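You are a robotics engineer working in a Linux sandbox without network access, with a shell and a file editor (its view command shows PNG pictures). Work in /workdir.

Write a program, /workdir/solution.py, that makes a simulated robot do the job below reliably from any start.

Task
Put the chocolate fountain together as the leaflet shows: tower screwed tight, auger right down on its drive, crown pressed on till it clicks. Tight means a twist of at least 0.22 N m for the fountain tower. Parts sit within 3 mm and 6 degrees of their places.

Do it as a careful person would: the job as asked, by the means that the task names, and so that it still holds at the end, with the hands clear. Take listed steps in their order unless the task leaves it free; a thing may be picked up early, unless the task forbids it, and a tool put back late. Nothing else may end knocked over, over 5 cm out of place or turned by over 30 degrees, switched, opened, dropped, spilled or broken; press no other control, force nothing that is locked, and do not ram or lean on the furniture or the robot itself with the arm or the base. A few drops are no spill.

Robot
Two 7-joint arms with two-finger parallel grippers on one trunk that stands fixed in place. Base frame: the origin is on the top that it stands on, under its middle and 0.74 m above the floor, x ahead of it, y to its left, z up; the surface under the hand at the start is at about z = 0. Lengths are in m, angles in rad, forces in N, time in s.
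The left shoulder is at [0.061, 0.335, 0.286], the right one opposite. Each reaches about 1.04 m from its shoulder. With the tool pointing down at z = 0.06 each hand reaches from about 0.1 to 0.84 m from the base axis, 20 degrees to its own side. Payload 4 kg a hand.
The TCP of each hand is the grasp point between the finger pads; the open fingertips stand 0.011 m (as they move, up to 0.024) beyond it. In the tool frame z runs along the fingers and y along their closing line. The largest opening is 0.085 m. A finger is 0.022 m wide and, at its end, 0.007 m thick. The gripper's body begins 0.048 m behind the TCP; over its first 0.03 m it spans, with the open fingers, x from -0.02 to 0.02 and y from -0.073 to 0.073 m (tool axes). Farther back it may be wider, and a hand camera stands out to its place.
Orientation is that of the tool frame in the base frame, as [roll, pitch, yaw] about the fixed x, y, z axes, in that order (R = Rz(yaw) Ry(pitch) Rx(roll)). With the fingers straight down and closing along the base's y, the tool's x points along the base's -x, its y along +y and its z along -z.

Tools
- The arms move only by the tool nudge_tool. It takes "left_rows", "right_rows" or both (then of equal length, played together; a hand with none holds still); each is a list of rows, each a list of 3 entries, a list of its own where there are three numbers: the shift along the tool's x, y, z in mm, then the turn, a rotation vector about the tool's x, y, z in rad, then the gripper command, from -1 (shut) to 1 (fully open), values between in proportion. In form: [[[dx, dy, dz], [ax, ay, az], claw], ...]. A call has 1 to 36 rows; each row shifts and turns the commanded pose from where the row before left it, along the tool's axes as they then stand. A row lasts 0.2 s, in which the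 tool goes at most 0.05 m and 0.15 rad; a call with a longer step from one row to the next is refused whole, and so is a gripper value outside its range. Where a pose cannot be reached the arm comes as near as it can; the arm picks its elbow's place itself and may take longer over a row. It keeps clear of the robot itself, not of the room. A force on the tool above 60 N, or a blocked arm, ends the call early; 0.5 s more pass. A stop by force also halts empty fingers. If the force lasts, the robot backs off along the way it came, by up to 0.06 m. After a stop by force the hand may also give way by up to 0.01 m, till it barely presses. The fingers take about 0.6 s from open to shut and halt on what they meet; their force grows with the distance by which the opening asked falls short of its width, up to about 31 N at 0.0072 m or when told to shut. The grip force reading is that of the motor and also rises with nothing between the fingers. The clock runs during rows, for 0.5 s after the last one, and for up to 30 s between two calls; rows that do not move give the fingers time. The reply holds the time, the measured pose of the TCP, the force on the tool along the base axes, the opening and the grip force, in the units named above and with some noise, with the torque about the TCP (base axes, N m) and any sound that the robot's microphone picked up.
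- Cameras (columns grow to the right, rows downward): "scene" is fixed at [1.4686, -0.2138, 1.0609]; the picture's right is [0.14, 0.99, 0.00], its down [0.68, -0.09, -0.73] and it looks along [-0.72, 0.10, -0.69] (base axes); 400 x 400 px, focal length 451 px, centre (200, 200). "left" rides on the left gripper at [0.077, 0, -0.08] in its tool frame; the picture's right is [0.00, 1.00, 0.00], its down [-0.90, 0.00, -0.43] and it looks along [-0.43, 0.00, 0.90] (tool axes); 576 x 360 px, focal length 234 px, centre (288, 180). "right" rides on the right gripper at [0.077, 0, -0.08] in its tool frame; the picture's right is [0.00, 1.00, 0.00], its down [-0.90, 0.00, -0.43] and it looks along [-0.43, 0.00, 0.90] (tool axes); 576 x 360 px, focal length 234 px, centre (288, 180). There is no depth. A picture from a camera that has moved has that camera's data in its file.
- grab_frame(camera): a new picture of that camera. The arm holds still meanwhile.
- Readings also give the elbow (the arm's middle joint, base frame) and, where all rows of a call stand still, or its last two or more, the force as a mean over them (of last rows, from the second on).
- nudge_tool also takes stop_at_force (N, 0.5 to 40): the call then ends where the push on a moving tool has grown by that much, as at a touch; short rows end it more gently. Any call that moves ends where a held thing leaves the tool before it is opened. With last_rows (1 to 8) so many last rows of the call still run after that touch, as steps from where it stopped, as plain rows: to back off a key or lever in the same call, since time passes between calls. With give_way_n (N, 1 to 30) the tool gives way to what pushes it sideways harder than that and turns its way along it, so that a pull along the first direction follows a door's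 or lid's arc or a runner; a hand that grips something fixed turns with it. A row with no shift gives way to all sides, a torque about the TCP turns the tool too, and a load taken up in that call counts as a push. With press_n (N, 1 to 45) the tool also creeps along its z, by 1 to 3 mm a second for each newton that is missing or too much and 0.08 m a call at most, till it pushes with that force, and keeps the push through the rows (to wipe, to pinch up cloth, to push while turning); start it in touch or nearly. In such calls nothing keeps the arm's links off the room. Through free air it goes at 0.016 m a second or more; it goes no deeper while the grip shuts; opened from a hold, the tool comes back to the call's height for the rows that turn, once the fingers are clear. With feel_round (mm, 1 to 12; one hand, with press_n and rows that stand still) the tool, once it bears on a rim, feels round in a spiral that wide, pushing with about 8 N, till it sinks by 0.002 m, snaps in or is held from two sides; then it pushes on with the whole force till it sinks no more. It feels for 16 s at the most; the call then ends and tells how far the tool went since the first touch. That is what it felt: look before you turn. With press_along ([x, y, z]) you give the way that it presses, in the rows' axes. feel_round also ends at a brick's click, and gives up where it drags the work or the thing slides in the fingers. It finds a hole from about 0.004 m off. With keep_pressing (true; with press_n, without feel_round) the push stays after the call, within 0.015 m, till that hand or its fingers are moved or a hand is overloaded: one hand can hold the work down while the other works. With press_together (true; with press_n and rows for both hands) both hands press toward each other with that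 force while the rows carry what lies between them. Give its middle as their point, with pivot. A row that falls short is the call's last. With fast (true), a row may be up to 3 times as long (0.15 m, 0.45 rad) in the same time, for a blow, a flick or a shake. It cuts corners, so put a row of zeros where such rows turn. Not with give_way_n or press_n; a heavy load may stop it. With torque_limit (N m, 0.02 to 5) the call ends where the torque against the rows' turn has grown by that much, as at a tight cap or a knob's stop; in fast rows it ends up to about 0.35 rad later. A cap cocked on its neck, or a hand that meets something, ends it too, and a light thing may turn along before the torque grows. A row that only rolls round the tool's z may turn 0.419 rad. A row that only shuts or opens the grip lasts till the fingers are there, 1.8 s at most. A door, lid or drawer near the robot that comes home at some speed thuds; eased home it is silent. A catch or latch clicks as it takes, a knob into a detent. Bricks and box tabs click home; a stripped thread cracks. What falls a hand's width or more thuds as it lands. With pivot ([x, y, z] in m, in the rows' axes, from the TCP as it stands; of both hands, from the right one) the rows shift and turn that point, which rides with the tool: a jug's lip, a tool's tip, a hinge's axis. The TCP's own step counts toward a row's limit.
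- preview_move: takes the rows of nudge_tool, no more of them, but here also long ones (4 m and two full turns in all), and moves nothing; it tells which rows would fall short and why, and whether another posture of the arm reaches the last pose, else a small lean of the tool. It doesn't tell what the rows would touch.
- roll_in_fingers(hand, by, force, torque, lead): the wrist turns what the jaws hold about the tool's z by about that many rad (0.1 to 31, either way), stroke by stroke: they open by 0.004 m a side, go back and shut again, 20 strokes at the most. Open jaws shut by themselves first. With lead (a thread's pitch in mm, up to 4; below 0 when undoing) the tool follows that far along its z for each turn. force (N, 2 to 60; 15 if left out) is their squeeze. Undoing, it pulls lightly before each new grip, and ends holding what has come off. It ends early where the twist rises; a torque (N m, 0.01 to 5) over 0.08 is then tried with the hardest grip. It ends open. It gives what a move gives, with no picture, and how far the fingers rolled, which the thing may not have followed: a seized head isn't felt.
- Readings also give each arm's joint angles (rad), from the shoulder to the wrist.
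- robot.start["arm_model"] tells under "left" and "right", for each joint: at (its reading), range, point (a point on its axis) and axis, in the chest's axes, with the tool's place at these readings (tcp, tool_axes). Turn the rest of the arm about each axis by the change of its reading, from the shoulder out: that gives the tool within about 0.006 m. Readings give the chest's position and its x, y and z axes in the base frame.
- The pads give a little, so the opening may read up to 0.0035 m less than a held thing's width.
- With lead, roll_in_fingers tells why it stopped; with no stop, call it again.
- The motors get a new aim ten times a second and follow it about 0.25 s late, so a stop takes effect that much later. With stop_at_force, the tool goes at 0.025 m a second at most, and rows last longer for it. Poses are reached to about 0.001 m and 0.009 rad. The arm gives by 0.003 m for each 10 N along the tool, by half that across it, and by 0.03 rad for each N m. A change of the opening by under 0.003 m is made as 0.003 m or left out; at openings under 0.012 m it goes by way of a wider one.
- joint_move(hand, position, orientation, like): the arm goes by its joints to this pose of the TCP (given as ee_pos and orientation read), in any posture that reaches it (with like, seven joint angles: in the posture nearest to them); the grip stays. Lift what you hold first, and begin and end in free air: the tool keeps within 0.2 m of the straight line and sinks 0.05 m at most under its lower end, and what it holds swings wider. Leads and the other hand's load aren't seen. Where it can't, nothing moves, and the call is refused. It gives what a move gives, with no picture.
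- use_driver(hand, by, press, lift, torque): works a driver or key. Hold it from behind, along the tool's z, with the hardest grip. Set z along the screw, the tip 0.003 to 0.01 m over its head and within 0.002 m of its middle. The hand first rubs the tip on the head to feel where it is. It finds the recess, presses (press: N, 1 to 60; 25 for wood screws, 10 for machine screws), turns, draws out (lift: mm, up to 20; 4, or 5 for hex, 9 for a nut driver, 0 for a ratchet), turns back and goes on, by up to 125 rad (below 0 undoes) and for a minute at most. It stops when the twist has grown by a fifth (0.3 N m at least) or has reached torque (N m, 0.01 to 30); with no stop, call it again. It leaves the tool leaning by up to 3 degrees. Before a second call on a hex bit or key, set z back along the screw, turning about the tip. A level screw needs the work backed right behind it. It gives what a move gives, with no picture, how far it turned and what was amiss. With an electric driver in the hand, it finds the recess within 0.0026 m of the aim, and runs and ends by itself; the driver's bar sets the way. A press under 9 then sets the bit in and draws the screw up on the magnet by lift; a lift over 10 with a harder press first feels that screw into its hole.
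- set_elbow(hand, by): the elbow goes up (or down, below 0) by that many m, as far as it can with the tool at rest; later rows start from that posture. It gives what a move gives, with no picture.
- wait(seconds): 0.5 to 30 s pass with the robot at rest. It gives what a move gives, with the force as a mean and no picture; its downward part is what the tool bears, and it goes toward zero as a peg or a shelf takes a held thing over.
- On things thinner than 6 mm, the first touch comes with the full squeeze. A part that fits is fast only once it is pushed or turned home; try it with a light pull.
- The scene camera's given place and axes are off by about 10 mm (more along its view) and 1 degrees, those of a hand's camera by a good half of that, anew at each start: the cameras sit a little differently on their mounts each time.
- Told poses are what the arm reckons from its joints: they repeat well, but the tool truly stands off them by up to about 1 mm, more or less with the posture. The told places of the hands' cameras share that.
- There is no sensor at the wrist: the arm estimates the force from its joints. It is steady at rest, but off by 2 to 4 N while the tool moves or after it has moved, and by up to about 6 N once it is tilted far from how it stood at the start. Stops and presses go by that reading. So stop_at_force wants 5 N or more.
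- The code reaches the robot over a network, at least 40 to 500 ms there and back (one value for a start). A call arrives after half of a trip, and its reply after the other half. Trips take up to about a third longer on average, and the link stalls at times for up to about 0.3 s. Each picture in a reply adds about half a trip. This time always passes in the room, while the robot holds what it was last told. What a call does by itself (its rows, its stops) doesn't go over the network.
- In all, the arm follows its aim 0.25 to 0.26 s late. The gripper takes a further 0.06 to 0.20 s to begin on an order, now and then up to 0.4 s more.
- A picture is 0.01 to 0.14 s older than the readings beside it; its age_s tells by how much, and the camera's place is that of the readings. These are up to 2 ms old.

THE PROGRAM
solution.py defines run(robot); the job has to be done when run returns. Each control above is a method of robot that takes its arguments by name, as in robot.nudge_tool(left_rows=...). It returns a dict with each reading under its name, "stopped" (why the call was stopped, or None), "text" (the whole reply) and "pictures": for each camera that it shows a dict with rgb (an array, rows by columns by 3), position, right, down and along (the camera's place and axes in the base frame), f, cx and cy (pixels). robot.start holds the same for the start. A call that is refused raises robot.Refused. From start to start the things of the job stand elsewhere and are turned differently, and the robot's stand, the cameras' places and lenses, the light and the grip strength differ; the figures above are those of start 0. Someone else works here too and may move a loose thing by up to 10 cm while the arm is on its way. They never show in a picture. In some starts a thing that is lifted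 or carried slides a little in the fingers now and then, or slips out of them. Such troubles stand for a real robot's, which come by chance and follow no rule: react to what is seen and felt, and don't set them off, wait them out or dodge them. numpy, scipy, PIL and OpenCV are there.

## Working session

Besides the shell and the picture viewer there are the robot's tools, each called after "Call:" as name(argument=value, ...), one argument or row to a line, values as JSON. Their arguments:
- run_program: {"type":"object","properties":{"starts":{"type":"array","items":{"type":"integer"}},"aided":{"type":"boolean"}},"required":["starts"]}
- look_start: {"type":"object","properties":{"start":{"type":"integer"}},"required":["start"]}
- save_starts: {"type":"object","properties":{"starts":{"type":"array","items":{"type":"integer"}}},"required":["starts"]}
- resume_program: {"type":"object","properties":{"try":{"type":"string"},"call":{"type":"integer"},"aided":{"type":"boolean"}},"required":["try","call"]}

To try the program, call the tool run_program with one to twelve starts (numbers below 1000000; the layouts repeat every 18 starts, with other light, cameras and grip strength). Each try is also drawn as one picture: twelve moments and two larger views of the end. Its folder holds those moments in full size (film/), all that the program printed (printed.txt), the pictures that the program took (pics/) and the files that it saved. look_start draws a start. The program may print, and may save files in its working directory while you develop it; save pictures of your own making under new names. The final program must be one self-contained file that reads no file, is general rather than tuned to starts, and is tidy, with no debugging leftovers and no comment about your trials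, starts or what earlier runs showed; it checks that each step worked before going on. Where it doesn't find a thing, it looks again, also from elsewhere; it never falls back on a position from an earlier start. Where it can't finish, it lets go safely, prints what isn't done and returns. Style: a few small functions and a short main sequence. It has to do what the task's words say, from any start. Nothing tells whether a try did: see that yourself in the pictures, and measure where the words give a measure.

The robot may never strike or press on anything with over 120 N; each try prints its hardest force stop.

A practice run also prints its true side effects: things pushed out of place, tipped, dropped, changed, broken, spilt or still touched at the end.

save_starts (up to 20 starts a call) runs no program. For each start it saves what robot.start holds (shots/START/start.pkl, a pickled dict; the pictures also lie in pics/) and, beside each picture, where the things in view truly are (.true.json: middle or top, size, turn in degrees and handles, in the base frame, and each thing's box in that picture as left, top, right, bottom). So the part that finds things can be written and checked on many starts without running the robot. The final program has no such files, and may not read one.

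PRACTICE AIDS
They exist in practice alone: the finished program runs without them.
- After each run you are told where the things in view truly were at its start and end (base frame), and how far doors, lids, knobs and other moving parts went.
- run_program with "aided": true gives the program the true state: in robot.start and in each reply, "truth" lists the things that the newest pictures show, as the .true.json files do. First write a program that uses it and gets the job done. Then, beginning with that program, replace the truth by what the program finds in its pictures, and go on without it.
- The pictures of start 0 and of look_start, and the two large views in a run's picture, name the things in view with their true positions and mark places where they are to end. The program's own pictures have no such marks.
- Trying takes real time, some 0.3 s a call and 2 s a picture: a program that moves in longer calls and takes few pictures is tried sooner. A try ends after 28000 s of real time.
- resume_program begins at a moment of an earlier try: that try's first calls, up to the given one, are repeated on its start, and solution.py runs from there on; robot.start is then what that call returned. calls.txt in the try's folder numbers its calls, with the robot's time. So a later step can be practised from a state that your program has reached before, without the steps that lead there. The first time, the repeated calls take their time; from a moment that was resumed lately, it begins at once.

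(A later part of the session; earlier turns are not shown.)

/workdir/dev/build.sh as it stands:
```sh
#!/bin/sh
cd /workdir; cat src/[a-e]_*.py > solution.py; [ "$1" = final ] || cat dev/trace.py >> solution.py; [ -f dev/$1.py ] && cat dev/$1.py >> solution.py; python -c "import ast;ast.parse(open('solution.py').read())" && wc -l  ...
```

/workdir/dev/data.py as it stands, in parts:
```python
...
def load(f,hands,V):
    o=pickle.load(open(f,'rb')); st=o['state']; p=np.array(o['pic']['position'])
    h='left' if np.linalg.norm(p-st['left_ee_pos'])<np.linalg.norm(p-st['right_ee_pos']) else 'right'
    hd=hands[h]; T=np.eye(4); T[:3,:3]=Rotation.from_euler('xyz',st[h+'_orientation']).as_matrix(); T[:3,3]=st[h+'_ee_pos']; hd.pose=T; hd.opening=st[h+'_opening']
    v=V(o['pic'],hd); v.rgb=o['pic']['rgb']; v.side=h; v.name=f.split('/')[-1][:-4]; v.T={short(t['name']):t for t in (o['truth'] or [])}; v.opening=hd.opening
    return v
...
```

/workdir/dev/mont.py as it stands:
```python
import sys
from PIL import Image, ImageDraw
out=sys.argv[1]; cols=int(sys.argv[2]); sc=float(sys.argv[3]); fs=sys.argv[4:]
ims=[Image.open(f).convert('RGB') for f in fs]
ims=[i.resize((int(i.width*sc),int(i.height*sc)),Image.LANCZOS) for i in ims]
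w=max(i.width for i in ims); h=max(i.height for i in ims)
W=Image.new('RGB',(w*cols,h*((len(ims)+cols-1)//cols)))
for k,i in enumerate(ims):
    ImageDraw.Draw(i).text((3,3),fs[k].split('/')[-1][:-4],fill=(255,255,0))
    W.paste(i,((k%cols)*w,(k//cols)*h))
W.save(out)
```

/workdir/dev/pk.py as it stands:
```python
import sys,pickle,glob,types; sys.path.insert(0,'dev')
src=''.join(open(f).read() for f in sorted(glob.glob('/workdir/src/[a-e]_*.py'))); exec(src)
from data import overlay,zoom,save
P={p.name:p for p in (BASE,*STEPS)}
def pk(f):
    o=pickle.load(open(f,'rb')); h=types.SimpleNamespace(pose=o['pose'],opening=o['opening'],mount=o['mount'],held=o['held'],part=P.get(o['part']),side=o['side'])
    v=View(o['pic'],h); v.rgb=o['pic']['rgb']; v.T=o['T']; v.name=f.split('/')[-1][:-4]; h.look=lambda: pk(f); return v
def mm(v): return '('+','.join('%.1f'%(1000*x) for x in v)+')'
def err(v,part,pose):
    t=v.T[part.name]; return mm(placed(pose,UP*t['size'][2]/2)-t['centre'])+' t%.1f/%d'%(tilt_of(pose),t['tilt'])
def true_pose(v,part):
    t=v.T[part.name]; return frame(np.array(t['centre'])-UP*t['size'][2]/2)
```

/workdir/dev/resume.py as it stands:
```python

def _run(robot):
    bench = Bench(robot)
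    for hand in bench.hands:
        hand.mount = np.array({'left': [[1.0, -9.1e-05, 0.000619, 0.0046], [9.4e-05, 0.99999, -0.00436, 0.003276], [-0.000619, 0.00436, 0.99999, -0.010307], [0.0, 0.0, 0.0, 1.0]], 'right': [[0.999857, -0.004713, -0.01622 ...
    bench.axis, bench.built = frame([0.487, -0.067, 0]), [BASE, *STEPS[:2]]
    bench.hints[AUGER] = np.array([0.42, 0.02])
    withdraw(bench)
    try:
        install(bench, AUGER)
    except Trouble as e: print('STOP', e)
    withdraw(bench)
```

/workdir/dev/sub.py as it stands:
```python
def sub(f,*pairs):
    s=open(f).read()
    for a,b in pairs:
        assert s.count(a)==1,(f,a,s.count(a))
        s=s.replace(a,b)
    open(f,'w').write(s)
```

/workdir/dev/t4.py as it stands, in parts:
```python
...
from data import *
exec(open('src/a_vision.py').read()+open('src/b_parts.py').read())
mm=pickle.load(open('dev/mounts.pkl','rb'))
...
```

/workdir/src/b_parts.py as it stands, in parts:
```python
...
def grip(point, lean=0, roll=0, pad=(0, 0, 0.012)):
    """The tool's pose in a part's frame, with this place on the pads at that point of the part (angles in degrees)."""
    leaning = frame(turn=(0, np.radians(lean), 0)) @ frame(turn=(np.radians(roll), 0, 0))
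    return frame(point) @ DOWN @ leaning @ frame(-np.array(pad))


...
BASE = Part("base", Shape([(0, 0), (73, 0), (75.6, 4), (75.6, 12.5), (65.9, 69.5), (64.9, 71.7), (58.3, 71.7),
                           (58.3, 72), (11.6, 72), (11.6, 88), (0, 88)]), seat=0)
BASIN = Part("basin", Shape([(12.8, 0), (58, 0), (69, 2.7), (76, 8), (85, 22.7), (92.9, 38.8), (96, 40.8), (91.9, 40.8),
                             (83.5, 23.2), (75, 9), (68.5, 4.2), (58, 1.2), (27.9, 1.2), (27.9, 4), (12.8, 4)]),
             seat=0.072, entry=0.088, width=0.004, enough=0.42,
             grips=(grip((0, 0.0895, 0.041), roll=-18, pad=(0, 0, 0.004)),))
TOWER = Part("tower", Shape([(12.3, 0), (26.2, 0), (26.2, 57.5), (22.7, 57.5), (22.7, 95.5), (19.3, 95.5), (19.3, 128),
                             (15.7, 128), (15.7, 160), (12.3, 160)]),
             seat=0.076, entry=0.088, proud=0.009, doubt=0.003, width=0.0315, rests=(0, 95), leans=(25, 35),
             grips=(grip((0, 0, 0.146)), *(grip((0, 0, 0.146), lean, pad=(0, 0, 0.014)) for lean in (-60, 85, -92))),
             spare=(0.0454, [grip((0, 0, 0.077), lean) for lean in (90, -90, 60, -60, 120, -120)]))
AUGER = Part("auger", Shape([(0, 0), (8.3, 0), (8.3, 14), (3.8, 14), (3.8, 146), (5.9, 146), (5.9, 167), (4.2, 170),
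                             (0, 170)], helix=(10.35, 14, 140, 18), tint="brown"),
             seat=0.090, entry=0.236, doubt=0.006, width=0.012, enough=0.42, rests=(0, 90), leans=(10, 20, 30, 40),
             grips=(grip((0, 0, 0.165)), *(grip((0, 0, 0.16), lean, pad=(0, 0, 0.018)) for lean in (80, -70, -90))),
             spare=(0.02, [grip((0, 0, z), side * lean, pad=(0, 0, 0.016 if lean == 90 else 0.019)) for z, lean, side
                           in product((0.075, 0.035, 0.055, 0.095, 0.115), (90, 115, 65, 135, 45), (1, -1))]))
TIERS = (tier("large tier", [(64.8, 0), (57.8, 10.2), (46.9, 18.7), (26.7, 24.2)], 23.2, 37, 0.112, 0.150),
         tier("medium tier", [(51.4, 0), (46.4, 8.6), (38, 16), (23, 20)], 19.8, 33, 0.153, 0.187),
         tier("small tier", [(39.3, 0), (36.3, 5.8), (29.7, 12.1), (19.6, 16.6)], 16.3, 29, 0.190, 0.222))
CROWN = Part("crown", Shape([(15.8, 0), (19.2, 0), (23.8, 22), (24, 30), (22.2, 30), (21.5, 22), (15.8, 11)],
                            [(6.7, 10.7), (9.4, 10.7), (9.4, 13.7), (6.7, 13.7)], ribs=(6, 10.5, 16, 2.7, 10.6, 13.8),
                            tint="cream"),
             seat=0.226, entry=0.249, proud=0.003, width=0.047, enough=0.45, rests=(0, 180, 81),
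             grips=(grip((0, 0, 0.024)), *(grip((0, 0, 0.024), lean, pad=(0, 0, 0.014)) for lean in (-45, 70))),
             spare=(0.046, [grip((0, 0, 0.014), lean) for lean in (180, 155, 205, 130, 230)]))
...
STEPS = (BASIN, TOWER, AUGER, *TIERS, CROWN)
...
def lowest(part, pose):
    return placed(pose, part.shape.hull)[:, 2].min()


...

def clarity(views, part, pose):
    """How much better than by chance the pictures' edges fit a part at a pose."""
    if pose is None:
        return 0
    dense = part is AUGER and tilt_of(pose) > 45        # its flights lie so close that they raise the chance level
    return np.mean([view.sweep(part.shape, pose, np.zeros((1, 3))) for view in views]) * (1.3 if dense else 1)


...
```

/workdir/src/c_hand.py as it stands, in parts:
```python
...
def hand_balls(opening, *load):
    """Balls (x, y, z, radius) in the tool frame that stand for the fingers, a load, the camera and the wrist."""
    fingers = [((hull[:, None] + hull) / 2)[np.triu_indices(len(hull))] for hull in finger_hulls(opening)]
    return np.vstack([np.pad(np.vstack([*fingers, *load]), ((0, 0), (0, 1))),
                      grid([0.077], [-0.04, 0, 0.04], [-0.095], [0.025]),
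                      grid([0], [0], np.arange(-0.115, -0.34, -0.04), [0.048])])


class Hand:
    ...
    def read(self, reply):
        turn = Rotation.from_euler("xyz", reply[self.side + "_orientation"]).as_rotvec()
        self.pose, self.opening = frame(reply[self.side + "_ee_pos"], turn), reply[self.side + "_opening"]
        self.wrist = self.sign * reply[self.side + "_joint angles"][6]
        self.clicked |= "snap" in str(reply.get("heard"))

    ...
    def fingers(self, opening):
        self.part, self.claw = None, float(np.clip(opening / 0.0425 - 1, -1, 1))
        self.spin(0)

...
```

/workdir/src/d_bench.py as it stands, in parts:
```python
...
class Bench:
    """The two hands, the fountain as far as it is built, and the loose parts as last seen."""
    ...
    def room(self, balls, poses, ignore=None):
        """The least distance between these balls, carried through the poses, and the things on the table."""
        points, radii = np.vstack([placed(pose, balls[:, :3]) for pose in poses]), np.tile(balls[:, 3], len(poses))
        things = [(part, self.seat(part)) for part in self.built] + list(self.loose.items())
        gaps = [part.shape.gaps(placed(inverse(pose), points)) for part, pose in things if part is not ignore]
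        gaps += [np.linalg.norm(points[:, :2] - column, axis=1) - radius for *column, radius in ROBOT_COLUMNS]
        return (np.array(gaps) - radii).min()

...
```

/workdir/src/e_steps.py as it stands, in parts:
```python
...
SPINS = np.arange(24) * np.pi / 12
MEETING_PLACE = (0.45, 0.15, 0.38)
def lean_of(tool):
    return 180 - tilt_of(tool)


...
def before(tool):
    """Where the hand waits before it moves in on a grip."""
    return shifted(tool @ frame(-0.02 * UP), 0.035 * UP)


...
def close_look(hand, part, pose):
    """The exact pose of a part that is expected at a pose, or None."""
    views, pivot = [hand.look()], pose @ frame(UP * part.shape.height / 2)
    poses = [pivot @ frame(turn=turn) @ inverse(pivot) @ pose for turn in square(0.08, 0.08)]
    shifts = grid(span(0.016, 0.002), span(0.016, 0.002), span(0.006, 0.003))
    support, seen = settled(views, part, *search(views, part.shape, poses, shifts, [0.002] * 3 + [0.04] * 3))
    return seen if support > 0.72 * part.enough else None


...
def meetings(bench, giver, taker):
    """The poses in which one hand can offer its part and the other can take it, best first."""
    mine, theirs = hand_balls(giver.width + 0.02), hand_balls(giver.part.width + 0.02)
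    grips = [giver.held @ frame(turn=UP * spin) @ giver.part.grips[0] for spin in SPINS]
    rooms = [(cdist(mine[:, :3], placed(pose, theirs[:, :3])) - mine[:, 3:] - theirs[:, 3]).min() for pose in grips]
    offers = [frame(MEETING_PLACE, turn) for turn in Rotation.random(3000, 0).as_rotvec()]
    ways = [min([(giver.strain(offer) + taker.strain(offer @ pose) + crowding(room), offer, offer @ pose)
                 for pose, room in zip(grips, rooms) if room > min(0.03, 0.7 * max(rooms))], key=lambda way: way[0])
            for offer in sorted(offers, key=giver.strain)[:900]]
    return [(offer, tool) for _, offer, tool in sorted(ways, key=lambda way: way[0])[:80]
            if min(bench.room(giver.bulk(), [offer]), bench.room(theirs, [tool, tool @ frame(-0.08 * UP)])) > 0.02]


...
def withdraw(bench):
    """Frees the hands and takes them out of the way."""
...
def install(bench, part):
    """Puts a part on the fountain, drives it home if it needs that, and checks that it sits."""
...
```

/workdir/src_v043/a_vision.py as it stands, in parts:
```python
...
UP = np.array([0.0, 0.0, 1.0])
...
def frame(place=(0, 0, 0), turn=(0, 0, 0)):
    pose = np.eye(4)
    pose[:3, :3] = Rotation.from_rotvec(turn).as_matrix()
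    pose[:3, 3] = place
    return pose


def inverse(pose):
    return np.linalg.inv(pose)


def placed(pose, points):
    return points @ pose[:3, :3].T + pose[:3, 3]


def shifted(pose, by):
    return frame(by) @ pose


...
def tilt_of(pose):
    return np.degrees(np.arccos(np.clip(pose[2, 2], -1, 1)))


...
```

Call:
run_program(
  starts=[3048,3050,3052,3053,3055,3057],
  aided=true,
)

```text
start 3048: the program ran to its end; ended at 32 s after 38 calls; force stops 0; side effects: none; picture: runs/045_start3048/film.png
truly, at the start (base frame, m): chocolate fountain base middle [0.464, -0.098, 0.051], turned 36.0 degrees; fountain basin middle [0.668, -0.268, 0.029], turned 52.0 degrees; fountain auger middle [0.117, 0.117, 0.093], turned 135.0 degrees; large fountain tier middle [0.377, 0.131, 0.027], turned -117.0 degrees; medium fountain tier middle [0.235, 0.273, 0.022], turned -6.0 degrees; small fountain tier middle [0.258, -0.011, 0.023], turned 135.0 degrees; fountain tower middle [0.18, 0.06, 0.088], turned 135.0 degrees; fountain crown middle [0.206, 0.125, 0.023], turned 135.0 degrees; fountain parts board middle [0.251, 0.103, 0.011], turned 135.0 degrees; basin board middle [0.623, -0.26, 0.004], turned 132.0 degrees
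truly, at the end (base frame, m): chocolate fountain base middle [0.464, -0.098, 0.051], turned 36.0 degrees; fountain basin middle [0.668, -0.268, 0.029], turned 52.0 degrees; fountain auger middle [0.117, 0.117, 0.093], turned 135.0 degrees; large fountain tier middle [0.377, 0.131, 0.027], turned -117.0 degrees; medium fountain tier middle [0.235, 0.273, 0.022], turned -6.0 degrees; small fountain tier middle [0.258, -0.011, 0.023], turned 135.0 degrees; fountain tower middle [0.18, 0.06, 0.088], turned 135.0 degrees; fountain crown middle [0.206, 0.125, 0.023], turned 135.0 degrees; fountain leaflet middle [0.466, -0.475, 0.133], turned 140.0 degrees
0 none of 14

start 3050: the program ran to its end; ended at 28 s after 27 calls; force stops 0; side effects: none; picture: runs/045_start3050/film.png
truly, at the start (base frame, m): chocolate fountain base middle [0.47, -0.053, 0.051], turned -159.0 degrees; fountain basin middle [0.686, -0.307, 0.029], turned -92.0 degrees; fountain auger middle [0.117, 0.117, 0.093], turned 135.0 degrees; large fountain tier middle [0.336, 0.091, 0.027], turned 135.0 degrees; medium fountain tier middle [0.266, 0.221, 0.025], turned 135.0 degrees; small fountain tier middle [0.23, -0.03, 0.023], turned 14.0 degrees; fountain tower middle [0.18, 0.06, 0.088], turned 135.0 degrees; fountain crown middle [0.206, 0.125, 0.023], turned 135.0 degrees; fountain parts board middle [0.251, 0.103, 0.011], turned 135.0 degrees; basin board middle [0.638, -0.28, 0.004], turned 139.0 degrees
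truly, at the end (base frame, m): chocolate fountain base middle [0.47, -0.053, 0.051], turned -159.0 degrees; fountain basin middle [0.686, -0.307, 0.029], turned -92.0 degrees; fountain auger middle [0.117, 0.117, 0.093], turned 135.0 degrees; large fountain tier middle [0.336, 0.091, 0.027], turned 135.0 degrees; medium fountain tier middle [0.266, 0.221, 0.025], turned 135.0 degrees; small fountain tier middle [0.23, -0.03, 0.023], turned 14.0 degrees; fountain tower middle [0.18, 0.06, 0.088], turned 135.0 degrees; fountain crown middle [0.206, 0.125, 0.023], turned 135.0 degrees; fountain leaflet middle [0.43, -0.467, 0.133], turned 126.0 degrees
0 none of 14

start 3052: the program ran to its end; ended at 30 s after 62 calls; force stops 0; side effects: none; picture: runs/045_start3052/film.png
truly, at the start (base frame, m): chocolate fountain base middle [0.456, -0.039, 0.051], turned 126.0 degrees; fountain basin middle [0.643, -0.24, 0.029], turned -138.0 degrees; fountain auger middle [0.117, 0.187, 0.093], turned 135.0 degrees; large fountain tier middle [0.393, 0.194, 0.026], turned 176.0 degrees; medium fountain tier middle [0.23, 0.34, 0.022], turned 64.0 degrees; small fountain tier middle [0.286, 0.092, 0.023], turned -49.0 degrees; fountain tower middle [0.18, 0.131, 0.088], turned 135.0 degrees; fountain crown middle [0.206, 0.196, 0.023], turned 135.0 degrees; fountain parts board middle [0.251, 0.173, 0.011], turned 135.0 degrees; fountain leaflet middle [0.399, -0.38, 0.133], turned 132.0 degrees
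truly, at the end (base frame, m): chocolate fountain base middle [0.456, -0.039, 0.051], turned 126.0 degrees; fountain basin middle [0.643, -0.24, 0.029], turned -138.0 degrees; fountain auger middle [0.117, 0.187, 0.093], turned 135.0 degrees; large fountain tier middle [0.393, 0.194, 0.026], turned 176.0 degrees; medium fountain tier middle [0.23, 0.34, 0.022], turned 64.0 degrees; small fountain tier middle [0.286, 0.092, 0.023], turned -49.0 degrees; fountain tower middle [0.18, 0.131, 0.088], turned 135.0 degrees; fountain crown middle [0.206, 0.196, 0.023], turned 135.0 degrees; fountain leaflet middle [0.399, -0.38, 0.133], turned 132.0 degrees
0 none of 14

start 3053: the program ran to its end; ended at 28 s after 26 calls; force stops 0; side effects: none; picture: runs/045_start3053/film.png
truly, at the start (base frame, m): chocolate fountain base middle [0.46, -0.022, 0.051], turned 28.0 degrees; fountain basin middle [0.673, -0.22, 0.029], turned 102.0 degrees; fountain auger middle [0.117, 0.179, 0.093], turned 136.0 degrees; large fountain tier middle [0.387, 0.197, 0.027], turned 166.0 degrees; medium fountain tier middle [0.218, 0.333, 0.022], turned 7.0 degrees; small fountain tier middle [0.261, 0.055, 0.023], turned 136.0 degrees; fountain tower middle [0.182, 0.124, 0.088], turned 136.0 degrees; fountain crown middle [0.206, 0.19, 0.023], turned 136.0 degrees; fountain parts board middle [0.252, 0.168, 0.011], turned 136.0 degrees; fountain leaflet middle [0.438, -0.375, 0.133], turned 132.0 degrees; basin board middle [0.637, -0.208, 0.004], turned 138.0 degrees
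truly, at the end (base frame, m): chocolate fountain base middle [0.46, -0.022, 0.051], turned 28.0 degrees; fountain basin middle [0.673, -0.22, 0.029], turned 102.0 degrees; fountain auger middle [0.117, 0.179, 0.093], turned 136.0 degrees; large fountain tier middle [0.387, 0.197, 0.027], turned 166.0 degrees; medium fountain tier middle [0.218, 0.333, 0.022], turned 7.0 degrees; small fountain tier middle [0.261, 0.055, 0.023], turned 136.0 degrees; fountain tower middle [0.182, 0.124, 0.088], turned 136.0 degrees; fountain crown middle [0.206, 0.19, 0.023], turned 136.0 degrees; fountain leaflet middle [0.438, -0.375, 0.133], turned 132.0 degrees
0 none of 14

start 3055: the program ran to its end; ended at 31 s after 31 calls; force stops 0; side effects: none; picture: runs/045_start3055/film.png
truly, at the start (base frame, m): chocolate fountain base middle [0.427, -0.099, 0.051], turned 136.0 degrees; fountain basin middle [0.664, -0.348, 0.029], turned 53.0 degrees; fountain auger middle [0.081, 0.081, 0.093], turned 135.0 degrees; large fountain tier middle [0.344, 0.068, 0.027], turned 152.0 degrees; medium fountain tier middle [0.258, 0.214, 0.023], turned -61.0 degrees; small fountain tier middle [0.234, -0.037, 0.023], turned 159.0 degrees; fountain tower middle [0.145, 0.025, 0.088], turned 135.0 degrees; fountain crown middle [0.17, 0.09, 0.023], turned 135.0 degrees; basin board middle [0.609, -0.327, 0.004], turned 132.0 degrees; fountain parts board middle [0.216, 0.067, 0.011], turned 135.0 degrees
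truly, at the end (base frame, m): chocolate fountain base middle [0.427, -0.099, 0.051], turned 136.0 degrees; fountain basin middle [0.664, -0.348, 0.029], turned 53.0 degrees; fountain auger middle [0.081, 0.081, 0.093], turned 135.0 degrees; large fountain tier middle [0.344, 0.068, 0.027], turned 152.0 degrees; medium fountain tier middle [0.258, 0.214, 0.023], turned -61.0 degrees; small fountain tier middle [0.234, -0.037, 0.023], turned 159.0 degrees; fountain tower middle [0.145, 0.025, 0.088], turned 135.0 degrees; fountain crown middle [0.17, 0.09, 0.023], turned 135.0 degrees; fountain leaflet middle [0.421, -0.544, 0.133], turned 140.0 degrees
0 none of 14

start 3057: the program ran to its end; ended at 33 s after 47 calls; force stops 0; side effects: none; picture: runs/045_start3057/film.png
truly, at the start (base frame, m): chocolate fountain base middle [0.487, -0.066, 0.051], turned 38.0 degrees; fountain basin middle [0.658, -0.305, 0.029], turned -69.0 degrees; fountain auger middle [0.117, 0.117, 0.093], turned 135.0 degrees; large fountain tier middle [0.398, 0.136, 0.026], turned 2.0 degrees; medium fountain tier middle [0.275, 0.284, 0.021], turned 9.0 degrees; small fountain tier middle [0.245, -0.016, 0.023], turned -85.0 degrees; fountain tower middle [0.18, 0.06, 0.088], turned 135.0 degrees; fountain crown middle [0.206, 0.125, 0.023], turned 135.0 degrees; basin board middle [0.646, -0.25, 0.004], turned 123.0 degrees; fountain leaflet middle [0.426, -0.434, 0.133], turned 138.0 degrees; fountain parts board middle [0.251, 0.103, 0.011], turned 135.0 degrees
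truly, at the end (base frame, m): chocolate fountain base middle [0.487, -0.066, 0.051], turned 38.0 degrees; fountain basin middle [0.658, -0.305, 0.029], turned -69.0 degrees; fountain auger middle [0.117, 0.117, 0.093], turned 135.0 degrees; large fountain tier middle [0.398, 0.136, 0.026], turned 2.0 degrees; medium fountain tier middle [0.275, 0.284, 0.021], turned 9.0 degrees; small fountain tier middle [0.245, -0.016, 0.023], turned -85.0 degrees; fountain tower middle [0.18, 0.06, 0.088], turned 135.0 degrees; fountain crown middle [0.206, 0.125, 0.023], turned 135.0 degrees; fountain leaflet middle [0.426, -0.434, 0.133], turned 138.0 degrees
0 none of 14
```

```bash
cd /workdir; cat runs/045_start*/mc.txt | awk '{print $2,$3,$4,$5}' | sort | uniq -c | sort -rn | head -40; grep -h preview runs/045_start*/log.txt | cut -c1-170 | sed 's/^ *[0-9]* *#[0-9]* //' | sed 's/[0-9.]\+/N/g' | sort | uniq -c | sort -rn | head
```

```text
     25 l plain z0.160 l90
     18 r spare z0.075 l90
     18 r plain z0.160 l90
      5 r spare z0.035 l90
      2 l spare z0.075 l90
      2 l spare z0.035 l90
      2 l spare z0.034 l115
      2 l plain z0.161 l70
      1 r spare z0.114 l115
      1 r spare z0.094 l115
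      1 r spare z0.054 l115
      1 r spare z0.034 l115
      1 r plain z0.161 l70
      1 r plain z0.160 l80
      1 l spare z0.117 l45
      1 l spare z0.074 l115
      1 l spare z0.036 l65
      1 l plain z0.160 l80
     17 preview l left hand would fall short: row N, N, N (row N: joint N at its end (N is at the shoulder); short by N m and N rad; another posture of the arm r
     15 preview r right hand would fall short: row N, N, N, N (row N: joint N at its end (N is at the shoulder); short by N m and N rad; another posture of the
     14 preview l left hand would fall short: row N, N, N, N (row N: joint N at its end (N is at the shoulder); short by N m and N rad; another posture of the 
      5 preview r right hand would fall short: row N, N (row N: joint N, N at its end (N is at the shoulder); short by N m and N rad; another posture of the ar
      4 preview r right hand would fall short: row N, N, N, N, N, N (row N: joint N, N at its end (N is at the shoulder); short by N m and N rad; another postur
      4 preview r right hand would fall short: row N, N, N, N (row N: joint N at its end (N is at the shoulder); short by N m and N rad; another posture of the a
      4 preview r right hand would fall short: row N, N, N (row N: joint N at its end (N is at the shoulder); short by N m and N rad; another posture of the ar
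      4 preview l left hand would fall short: row N, N, N, N (row N: joint N at its end (N is at the shoulder); short by N m and N rad; another posture of the ar
      4 preview l left hand would fall short: row N, N (row N: joint N at its end (N is at the shoulder); short by N m and N rad; another posture of the arm reac
      3 preview r right hand would fall short: row N, N, N, N, N (row N: joint N at its end (N is at the shoulder); short by N m and N rad; another posture of 
```

```bash
cd /workdir; python - <<'E'
import pickle
M={n:{s:m.round(6).tolist() for s,m in pickle.load(open('/tmp/m%d.pk'%n,'rb')).items()} for n in (3052,3053,3057)}
cases={0.456:(M[3052],[0.4555,-0.038],3,[0.42,0.05],{'medium tier':[0.23,0.34,0.005],'small tier':[0.286,0.092,0.008],'crown':[0.206,0.196,0.008]}),
 0.46:(M[3053],[0.4604,-0.0217],2,[0.14,0.19],{'large tier':[0.387,0.197,0.008],'medium tier':[0.218,0.333,0.005],'small tier':[0.261,0.055,0.008],'crown':[0.207,0.188,0.008]}),
 0.487:(M[3057],[0.487,-0.0665],2,[0.35,0.0],{'large tier':[0.398,0.136,0.006],'medium tier':[0.275,0.284,0.004],'small tier':[0.245,-0.016,0.008],'crown':[0.206,0.125,0.008]})}
open('dev/resume.py','w').write('''
def _run(robot):
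    bench = Bench(robot)
    cases = %r
    if 'base' not in _S['T']: robot.grab_frame(camera='scene')
    mounts, axis, n, hint, loose = cases[min(cases, key=lambda x: abs(x - _S['T']['base']['centre'][0]))]
    for hand in bench.hands:
        hand.mount = np.array(mounts[hand.side]); hand.fingers(0.04)
    bench.axis, bench.built = frame([*axis, 0]), [BASE, *STEPS[:n]]
    bench.loose = {p: frame(loose[p.name]) for p in STEPS if p.name in loose}
    bench.hints[STEPS[n]] = np.array(hint)
    withdraw(bench)
    try:
        install(bench, STEPS[n]); print('installed')
    except Trouble as e: print('STOP', e)
    withdraw(bench)
'''%cases)
E
sh dev/build.sh resume
```

```text
1367 solution.py
```

Call:
resume_program(
  try="043_start3053",
  call=193,
  aided=true,
)

```text
start 3053: the program ran to its end; ended at 636 s after 96 calls; force stops 0; side effects: cf auger is still touched; picture: runs/046_start3053/film.png
truly, at the start (base frame, m): chocolate fountain base middle [0.46, -0.022, 0.051], turned 28.0 degrees; fountain basin middle [0.673, -0.22, 0.029], turned 102.0 degrees; fountain auger middle [0.117, 0.179, 0.093], turned 136.0 degrees; large fountain tier middle [0.387, 0.197, 0.027], turned 166.0 degrees; medium fountain tier middle [0.218, 0.333, 0.022], turned 7.0 degrees; small fountain tier middle [0.261, 0.055, 0.023], turned 136.0 degrees; fountain tower middle [0.182, 0.124, 0.088], turned 136.0 degrees; fountain crown middle [0.206, 0.19, 0.023], turned 136.0 degrees; fountain parts board middle [0.252, 0.168, 0.011], turned 136.0 degrees; fountain leaflet middle [0.438, -0.375, 0.133], turned 132.0 degrees; basin board middle [0.637, -0.208, 0.004], turned 138.0 degrees
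truly, at the end (base frame, m): chocolate fountain base middle [0.46, -0.022, 0.051], turned 28.0 degrees; fountain basin middle [0.461, -0.022, 0.093], turned 123.0 degrees; fountain auger middle [0.192, 0.265, 0.24], turned -129.0 degrees; large fountain tier middle [0.387, 0.197, 0.027], turned 166.0 degrees; medium fountain tier middle [0.218, 0.333, 0.022], turned 7.0 degrees; small fountain tier middle [0.261, 0.055, 0.023], turned 136.0 degrees; fountain tower middle [0.46, -0.022, 0.156], turned 127.0 degrees; fountain crown middle [0.207, 0.188, 0.023], turned 137.0 degrees; fountain parts board middle [0.252, 0.168, 0.011], turned 136.0 degrees; fountain leaflet middle [0.438, -0.375, 0.133], turned 132.0 degrees
the auger is not where it was seen
the auger is not where it was seen
 offer @ pose)
            ~~~^^^^^^^^^^^^^^^^^^^^^^^^^^^^^^^^^^^^^^^^^^^^^^^^^^^^^^^^^^^^^^^^^^^^^^^^^^^^^^^^^^^^^^^^^^
                 for pose, room in zip(grips, rooms) if room > min(0.03, 0.7 * max(rooms))], key=lambda way: way[0])
                 ^^^^^^^^^^^^^^^^^^^^^^^^^^^^^^^^^^^^^^^^^^^^^^^^^^^^^^^^^^^^^^^^^^^^^^^^^^^^^^^^^^^^^^^^^^^^^^^^^^^
ValueError: min() iterable argument is empty
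```

Call:
resume_program(
  try="043_start3057",
  call=200,
  aided=true,
)

```text
start 3057: the program ran to its end; ended at 502 s after 40 calls; force stops 0; side effects: none; picture: runs/047_start3057/film.png
truly, at the start (base frame, m): chocolate fountain base middle [0.487, -0.066, 0.051], turned 38.0 degrees; fountain basin middle [0.658, -0.305, 0.029], turned -69.0 degrees; fountain auger middle [0.117, 0.117, 0.093], turned 135.0 degrees; large fountain tier middle [0.398, 0.136, 0.026], turned 2.0 degrees; medium fountain tier middle [0.275, 0.284, 0.021], turned 9.0 degrees; small fountain tier middle [0.245, -0.016, 0.023], turned -85.0 degrees; fountain tower middle [0.18, 0.06, 0.088], turned 135.0 degrees; fountain crown middle [0.206, 0.125, 0.023], turned 135.0 degrees; basin board middle [0.646, -0.25, 0.004], turned 123.0 degrees; fountain leaflet middle [0.426, -0.434, 0.133], turned 138.0 degrees; fountain parts board middle [0.251, 0.103, 0.011], turned 135.0 degrees
truly, at the end (base frame, m): chocolate fountain base middle [0.487, -0.067, 0.051], turned 38.0 degrees; fountain basin middle [0.487, -0.067, 0.093], turned -52.0 degrees; fountain auger middle [0.486, -0.067, 0.175], turned 104.0 degrees; large fountain tier middle [0.398, 0.136, 0.026], turned 2.0 degrees; medium fountain tier middle [0.275, 0.284, 0.021], turned 9.0 degrees; small fountain tier middle [0.245, -0.016, 0.023], turned -85.0 degrees; fountain tower middle [0.487, -0.067, 0.156], turned 103.0 degrees; fountain crown middle [0.206, 0.125, 0.023], turned 135.0 degrees; fountain leaflet middle [0.426, -0.434, 0.133], turned 138.0 degrees
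installed
```

```bash
cd /workdir; grep -v '^ *[0-9]* *#[0-9]* [lr] ' runs/046_start3053/log.txt | cut -c1-210 | head -70; ls runs/046_start3053/*.png | tr '\n' ' '
```

```text
 380 look p006 [0.4s]
 382 look p008 [0.3s]
 382 scan large tier 0.42 (387.4,196.6,8.0) t0.0 ERR(0.4,-0.4,-0.5) tt0 [0.7s]
 382 scan medium tier 0.38 (219.1,331.5,4.4) t4.2 ERR(0.6,-0.4,-1.1) tt7 [0.7s]
 382 scan small tier 0.26 (262.0,54.7,8.0) t0.0 ERR(1.0,-0.3,-0.5) tt0 [0.7s]
 382 scan crown 0.41 (207.4,187.1,8.0) t0.0 ERR(0.4,-0.9,-0.0) tt0 [2.4s]
 382 scan auger 0.36 (95.3,243.2,18.3) t90.0 ERR(0.3,-1.7,0.3) tt90 [21.6s]
 413 look p012 [0.3s]
 415 look p014 [0.3s]
 415 study auger (94.7,246.1,18.3) t90.0 ERR(0.1,-0.3,0.3) tt90 ['0.46', '0.37', '0.37', '0.34'] [3.4s]
 423   #16 joint_move left [-0.323, 0.216, 0.017, 1.251, -0.005, 1.679, 0.023] 
 423   #17 preview r right hand would fall short: row 2, 3 (row 2: joint 6 at its end (1 is at the shoulder); short by 0.025 m and 0.017 rad; another posture of the arm re
 423   #18 preview l left hand would fall short: row 3, 4 (row 3: joint 4 at its end (1 is at the shoulder); short by 0.089 m and 0.0 rad; no clear posture reaches the las
 423 choose_grip auger (0.02, True) left lean 45 x-head 11 [0.6s]
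 444 look p024 [0.3s]
 444 close_look (103.4,246.7,18.3) t90.0 ERR(8.6,1.2,0.3) tt90 0.69 0.38 0.67 [1.1s]
 447 look p026 [0.3s]
 447 close_look (94.8,245.1,18.3) t90.0 ERR(0.0,-0.6,0.3) tt90 0.63 0.47 0.57 [1.1s]
 449 look p028 [0.3s]
 449 close_look (101.2,246.3,18.3) t90.0 ERR(6.4,0.8,0.3) tt90 0.65 0.37 0.63 [1.1s]
 451 look p030 [0.3s]
 451 close_look (105.7,247.3,18.4) t90.0 ERR(10.9,2.0,0.4) tt90 0.57 0.34 0.57 [1.1s]
 451 TROUBLE in take the auger is not where it was seen
 459   #32 joint_move left [-0.34, 0.215, -0.007, 1.253, -0.002, 1.677, 0.014] 
 464 look p036 [0.3s]
 466 look p038 [0.3s]
 466 scan medium tier 0.39 (218.7,331.8,2.7) t4.8 ERR(0.4,0.2,-2.9) tt7 [0.8s]
 466 scan small tier 0.30 (262.1,54.8,8.0) t0.0 ERR(1.1,-0.2,-0.5) tt0 [0.8s]
 466 scan crown 0.36 (208.0,188.2,8.0) t0.0 ERR(1.0,0.2,-0.0) tt0 [2.8s]
 466 scan auger 0.39 (95.1,246.3,18.3) t90.0 ERR(0.5,-0.1,0.3) tt90 [28.1s]
 499 look p042 [0.3s]
 500 look p044 [0.3s]
 500 study auger (94.8,246.2,18.3) t90.0 ERR(0.2,-0.2,0.3) tt90 ['0.43', '0.39', '0.39', '0.40'] [3.5s]
 509   #46 joint_move left [-0.314, 0.213, 0.031, 1.255, -0.009, 1.674, 0.023] 
 509   #47 preview r right hand would fall short: row 2, 3 (row 2: joint 6 at its end (1 is at the shoulder); short by 0.025 m and 0.017 rad; another posture of the arm re
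 509   #48 preview l left hand would fall short: row 3, 4 (row 3: joint 4 at its end (1 is at the shoulder); short by 0.088 m and 0.0 rad; no clear posture reaches the las
 509 choose_grip auger (0.02, True) left lean 45 x-head 11 [0.5s]
 531 look p054 [0.3s]
 531 close_look (101.2,246.7,18.3) t90.0 ERR(6.5,0.5,0.3) tt90 0.63 0.40 0.67 [1.1s]
 533 look p056 [0.3s]
 533 close_look (106.0,247.8,18.3) t90.0 ERR(11.3,1.6,0.4) tt90 0.55 0.33 0.58 [1.0s]
 535 look p058 [0.3s]
 535 close_look (90.9,244.0,18.4) t90.0 ERR(-3.9,-1.5,0.3) tt90 0.61 0.39 0.56 [1.1s]
 538 look p060 [0.3s]
 538 close_look (103.3,246.6,18.3) t90.0 ERR(8.4,1.1,0.3) tt90 0.68 0.41 0.69 [1.1s]
 538 TROUBLE in take the auger is not where it was seen
 546   #62 joint_move left [-0.332, 0.216, 0.002, 1.253, -0.002, 1.677, 0.016] 
 551 look p066 [0.3s]
 553 look p068 [0.3s]
 553 scan large tier 0.26 (387.1,196.2,8.0) t0.0 ERR(0.1,-0.8,-0.5) tt0 [0.7s]
 553 scan medium tier 0.40 (218.7,331.1,3.5) t4.5 ERR(0.4,-0.7,-2.1) tt7 [0.7s]
 553 scan small tier 0.25 (262.1,54.8,8.0) t0.0 ERR(1.1,-0.2,-0.5) tt0 [0.7s]
 553 scan crown 0.37 (208.0,187.9,8.0) t0.0 ERR(1.0,-0.1,-0.0) tt0 [2.3s]
 553 scan auger 0.39 (95.1,246.2,18.3) t90.0 ERR(0.4,-0.1,0.3) tt90 [25.9s]
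 585 look p072 [0.3s]
 587 look p074 [0.3s]
 587 study auger (94.9,246.2,18.3) t90.0 ERR(0.3,-0.2,0.3) tt90 ['0.38', '0.35', '0.36', '0.40'] [3.1s]
 595   #76 joint_move left [-0.321, 0.216, 0.019, 1.251, -0.003, 1.679, 0.019] 
 595   #77 preview r right hand would fall short: row 2, 3 (row 2: joint 6 at its end (1 is at the shoulder); short by 0.025 m and 0.017 rad; another posture of the arm re
 595   #78 preview l left hand would fall short: row 3, 4 (row 3: joint 4 at its end (1 is at the shoulder); short by 0.089 m and 0.0 rad; no clear posture reaches the las
 595 choose_grip auger (0.02, True) left lean 45 x-head 11 [0.5s]
 616 look p084 [0.3s]
 616 close_look (103.3,247.2,18.3) t90.0 ERR(8.6,1.0,0.3) tt90 0.65 0.36 0.69 [1.1s]
 619 look p086 [0.3s]
 619 close_look (94.7,244.6,18.3) t90.0 ERR(-0.2,-0.9,0.3) tt90 0.61 0.47 0.57 [1.1s]
 621 look p088 [0.3s]
 621 close_look (101.6,246.6,18.4) t90.0 ERR(6.9,0.5,0.4) tt90 0.64 0.35 0.59 [1.1s]
 623 look p090 [0.3s]
 623 close_look (103.4,246.7,18.4) t90.0 ERR(8.6,1.3,0.4) tt90 0.59 0.33 0.54 [1.1s]
 630 look p094 [0.3s]
runs/046_start3053/film.png runs/046_start3053/p006.png runs/046_start3053/p008.png runs/046_start3053/p012.png runs/046_start3053/p014.png runs/046_start3053/p024.png runs/046_start3053/p026.png runs/046_start3053/p028.png runs/046_start3053/p030.png runs/046_start3053/p036.png runs/046_start3053/p038.png runs/046_start3053/p042.png runs/046_start3053/p044.png runs/046_start3053/p054.png runs/046_start3053/p056.png runs/046_start3053/p058.png runs/046_start3053/p060.png runs/046_start3053/p066.png runs/046_start3053/p068.png runs/046_start3053/p072.png runs/046_start3053/p074.png runs/046_start3053/p084.png runs/046_start3053/p086.png runs/046_start3053/p088.png runs/046_start3053/p090.png runs/046_start3053/p094.png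 
```

```bash
cd /workdir; cat > /tmp/a.py <<'E'
exec(open('/workdir/dev/raw.py').read())
pose=pickle.load(open('/tmp/p3053.pk','rb'))
st=pickle.load(open('shots/3053/start.pkl','rb'))
b=Bench(types.SimpleNamespace(start=st)); b.axis=frame([0.46,-0.022,0]); b.built=[BASE,BASIN,TOWER]
b.loose={TIERS[0]:frame([0.387,0.197,0.008]),TIERS[1]:frame([0.218,0.333,0.005]),TIERS[2]:frame([0.261,0.055,0.008]),CROWN:frame([0.207,0.188,0.008]),AUGER:pose}
level=np.arctan2(pose[2,1],pose[2,0]); balls=hand_balls(0.04); theirs=hand_balls(0.032)
for z in (0.035,0.055,0.075,0.095,0.115):
  row=[]
  for lean in (45,65,90,115,135,-45,-65,-90,-115,-135):
    g=grip((0,0,z),lean,pad=(0,0,0.019)); held=inverse(g)
    grips=[held@frame(turn=UP*s)@AUGER.grips[0] for s in SPINS]
    hr=max((cdist(balls[:,:3],placed(p,theirs[:,:3]))-balls[:,3:]-theirs[:,3]).min() for p in grips)
    best=-99
    for spin in level+SPINS:
        tool=pose@frame(turn=UP*spin)@g
        floor=(placed(tool,balls[:,:3])[:,2]-balls[:,3]).min()-lowest(AUGER,pose)
        if lean_of(tool)<78 and floor>-0.003: best=max(best,1000*b.room(balls,[tool,before(tool),shifted(before(tool),0.05*UP)],ignore=AUGER))
    row.append('%d:h%.0f,r%.0f'%(lean,1000*hr,best))
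  print(z,' '.join(row))
for lean in (45,60,-45,-60,115,-115):
    g=grip((0,0,0.16),lean,pad=(0,0,0.018)); bl=hand_balls(0.032); out=[]
    for spin in level+SPINS:
        tool=pose@frame(turn=UP*spin)@g
        floor=(placed(tool,bl[:,:3])[:,2]-bl[:,3]).min()-lowest(AUGER,pose)
        if lean_of(tool)<78 and floor>-0.006: out.append('f%.0f r%.0f'%(floor*1000,1000*b.room(bl,[tool,before(tool)],ignore=AUGER)))
    print('head',lean,out)
E
OMP_NUM_THREADS=1 python /tmp/a.py; grep -E '#(9[0-9]) ' runs/046_start3053/log.txt | cut -c1-200; grep -A3 'look p094' runs/046_start3053/log.txt | cut -c1-200; python dev/mont.py /tmp/m.png 3 0.9 runs/046_start3053/p024.png runs/046_start3053/p090.png runs/046_start3053/p094.png
```

```text
0.035 45:h-10,r-8 65:h35,r12 90:h85,r-14 115:h106,r-29 135:h106,r-29 -45:h39,r13 -65:h78,r-14 -90:h100,r-15 -115:h106,r-29 -135:h106,r-29
0.055 45:h-16,r3 65:h30,r5 90:h79,r4 115:h86,r-29 135:h86,r-29 -45:h36,r3 -65:h64,r-2 -90:h81,r-21 -115:h86,r-29 -135:h86,r-29
0.075 45:h-11,r4 65:h27,r3 90:h62,r9 115:h67,r-18 135:h67,r-29 -45:h26,r4 -65:h47,r3 -90:h62,r-19 -115:h67,r-18 -135:h67,r-29
0.095 45:h-12,r0 65:h27,r1 90:h43,r1 115:h48,r-4 135:h47,r-24 -45:h19,r0 -65:h28,r1 -90:h43,r-11 -115:h48,r-21 -135:h47,r-24
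0.115 45:h-24,r0 65:h11,r1 90:h24,r0 115:h30,r-4 135:h29,r-9 -45:h4,r0 -65:h13,r1 -90:h24,r0 -115:h30,r-21 -135:h29,r-21
head 45 ['f-3 r0']
head 60 ['f-2 r0']
head -45 ['f-3 r0']
head -60 ['f-2 r0']
head 115 ['f-1 r-0']
head -115 ['f-1 r-2']
 628   #91 l 11 (190.5,265.1,33.0) op40.5 g0 q1=-0.5 q7=-0.9 el0.49 F[-0.3, 1.3, 1.9] Tz0.15 {'stop_at_force': 8}  STOP stopped in row 11 (left hand): the force on the tool changed by as much as was a
 629   #92 l 1 (190.7,265.1,33.1) op20.4  q1=-0.5 q7=-0.9 el0.49     
 630   #93 l 2 (190.4,265.5,63.0) op20.4  q1=-0.5 q7=-0.9 el0.52    rel[2, 0, 20] t90 z35  
 636   #96 l 15 (190.9,265.8,259.6) op20.4  q1=-1.5 q7=-0.6 el0.65    rel[1, 0, 20] t45 z171  
 630 look p094 [0.3s]
 630 measure_held (-59.5,3.0,77.2) ax(71.7,-1.3,-69.7) ERR(1.4,-1.7,1.1) tt90 0.54 0.21 0.53 [2.3s]
 636   #96 l 15 (190.9,265.8,259.6) op20.4  q1=-1.5 q7=-0.6 el0.65    rel[1, 0, 20] t45 z171  
 636 Traceback (most recent call last):
```

View /tmp/m.png

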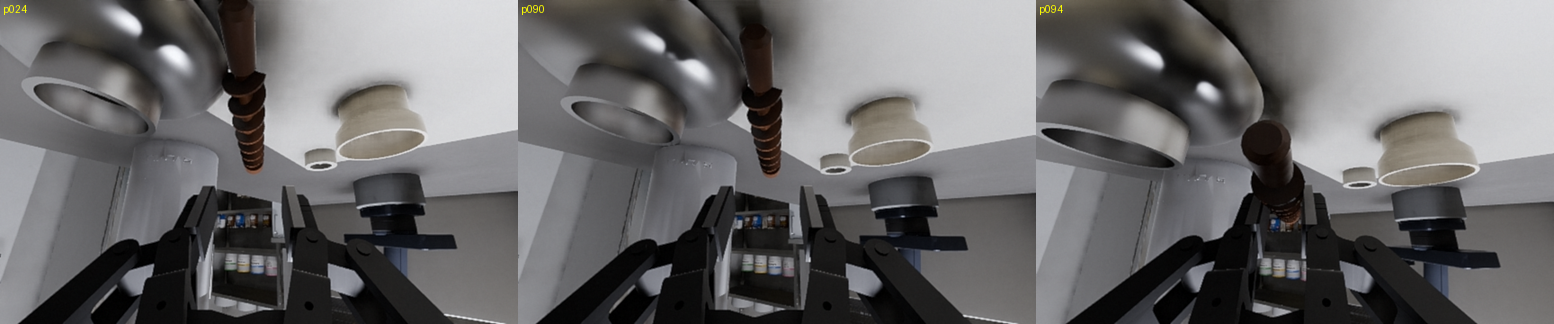

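```bash
cd /workdir; cat > /tmp/e.py <<'E'
exec(open('dev/sub.py').read())
sub('src/b_parts.py',
('''             spare=(0.02, [grip((0, 0, z), side * lean, pad=(0, 0, 0.016 if lean == 90 else 0.019)) for z, lean, side
                           in product((0.075, 0.035, 0.055, 0.095, 0.115), (90, 115, 65, 135, 45), (1, -1))]))''',
'''             spare=(0.02, [grip((0, 0, z), lean, pad=(0, 0, 0.016 if abs(lean) == 90 else 0.019))
                           for z in (0.075, 0.035, 0.055, 0.095, 0.115)
                           for lean in (90, -90, 115, -115, 65, -65, 135, -135, -45) if z < 0.1 or abs(lean) >= 90]))'''),
('''def clarity(views, part, pose):''','''def lying_auger(part, pose):
    return part is AUGER and tilt_of(pose) > 45


def clarity(views, part, pose):'''),
('''    dense = part is AUGER and tilt_of(pose) > 45        # its flights''','''    dense = lying_auger(part, pose)     # its flights'''))
sub('src/e_steps.py',
('''    return seen if support > 0.72 * part.enough else None''',
'''    if lying_auger(part, pose):     # from so near, one turn of its helix looks like the next
        seen = seen @ frame(UP * (inverse(seen) @ pose)[2, 3])
    return seen if support > 0.72 * part.enough else None'''),
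('''    offers = [frame(MEETING_PLACE''','''    if max(rooms) < 0.003:
        return []
    offers = [frame(MEETING_PLACE'''))
E
python /tmp/e.py; sh dev/build.sh resume; awk 'length>120' src/*.py
```

```text
1376 solution.py
```

Call:
resume_program(
  try="043_start3053",
  call=193,
  aided=true,
)

```text
start 3053: the program ran to its end; ended at 588 s after 91 calls; force stops 0; side effects: none; picture: runs/048_start3053/film.png
truly, at the start (base frame, m): chocolate fountain base middle [0.46, -0.022, 0.051], turned 28.0 degrees; fountain basin middle [0.673, -0.22, 0.029], turned 102.0 degrees; fountain auger middle [0.117, 0.179, 0.093], turned 136.0 degrees; large fountain tier middle [0.387, 0.197, 0.027], turned 166.0 degrees; medium fountain tier middle [0.218, 0.333, 0.022], turned 7.0 degrees; small fountain tier middle [0.261, 0.055, 0.023], turned 136.0 degrees; fountain tower middle [0.182, 0.124, 0.088], turned 136.0 degrees; fountain crown middle [0.206, 0.19, 0.023], turned 136.0 degrees; fountain parts board middle [0.252, 0.168, 0.011], turned 136.0 degrees; fountain leaflet middle [0.438, -0.375, 0.133], turned 132.0 degrees; basin board middle [0.637, -0.208, 0.004], turned 138.0 degrees
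truly, at the end (base frame, m): chocolate fountain base middle [0.46, -0.022, 0.051], turned 28.0 degrees; fountain basin middle [0.461, -0.022, 0.093], turned 123.0 degrees; fountain auger middle [0.46, -0.021, 0.175], turned -94.0 degrees; large fountain tier middle [0.387, 0.197, 0.027], turned 166.0 degrees; medium fountain tier middle [0.218, 0.333, 0.022], turned 7.0 degrees; small fountain tier middle [0.261, 0.055, 0.023], turned 136.0 degrees; fountain tower middle [0.46, -0.022, 0.156], turned 127.0 degrees; fountain crown middle [0.207, 0.188, 0.023], turned 137.0 degrees; fountain leaflet middle [0.429, -0.388, 0.133], turned 130.0 degrees
the right hand did not arrive: None
installed
```

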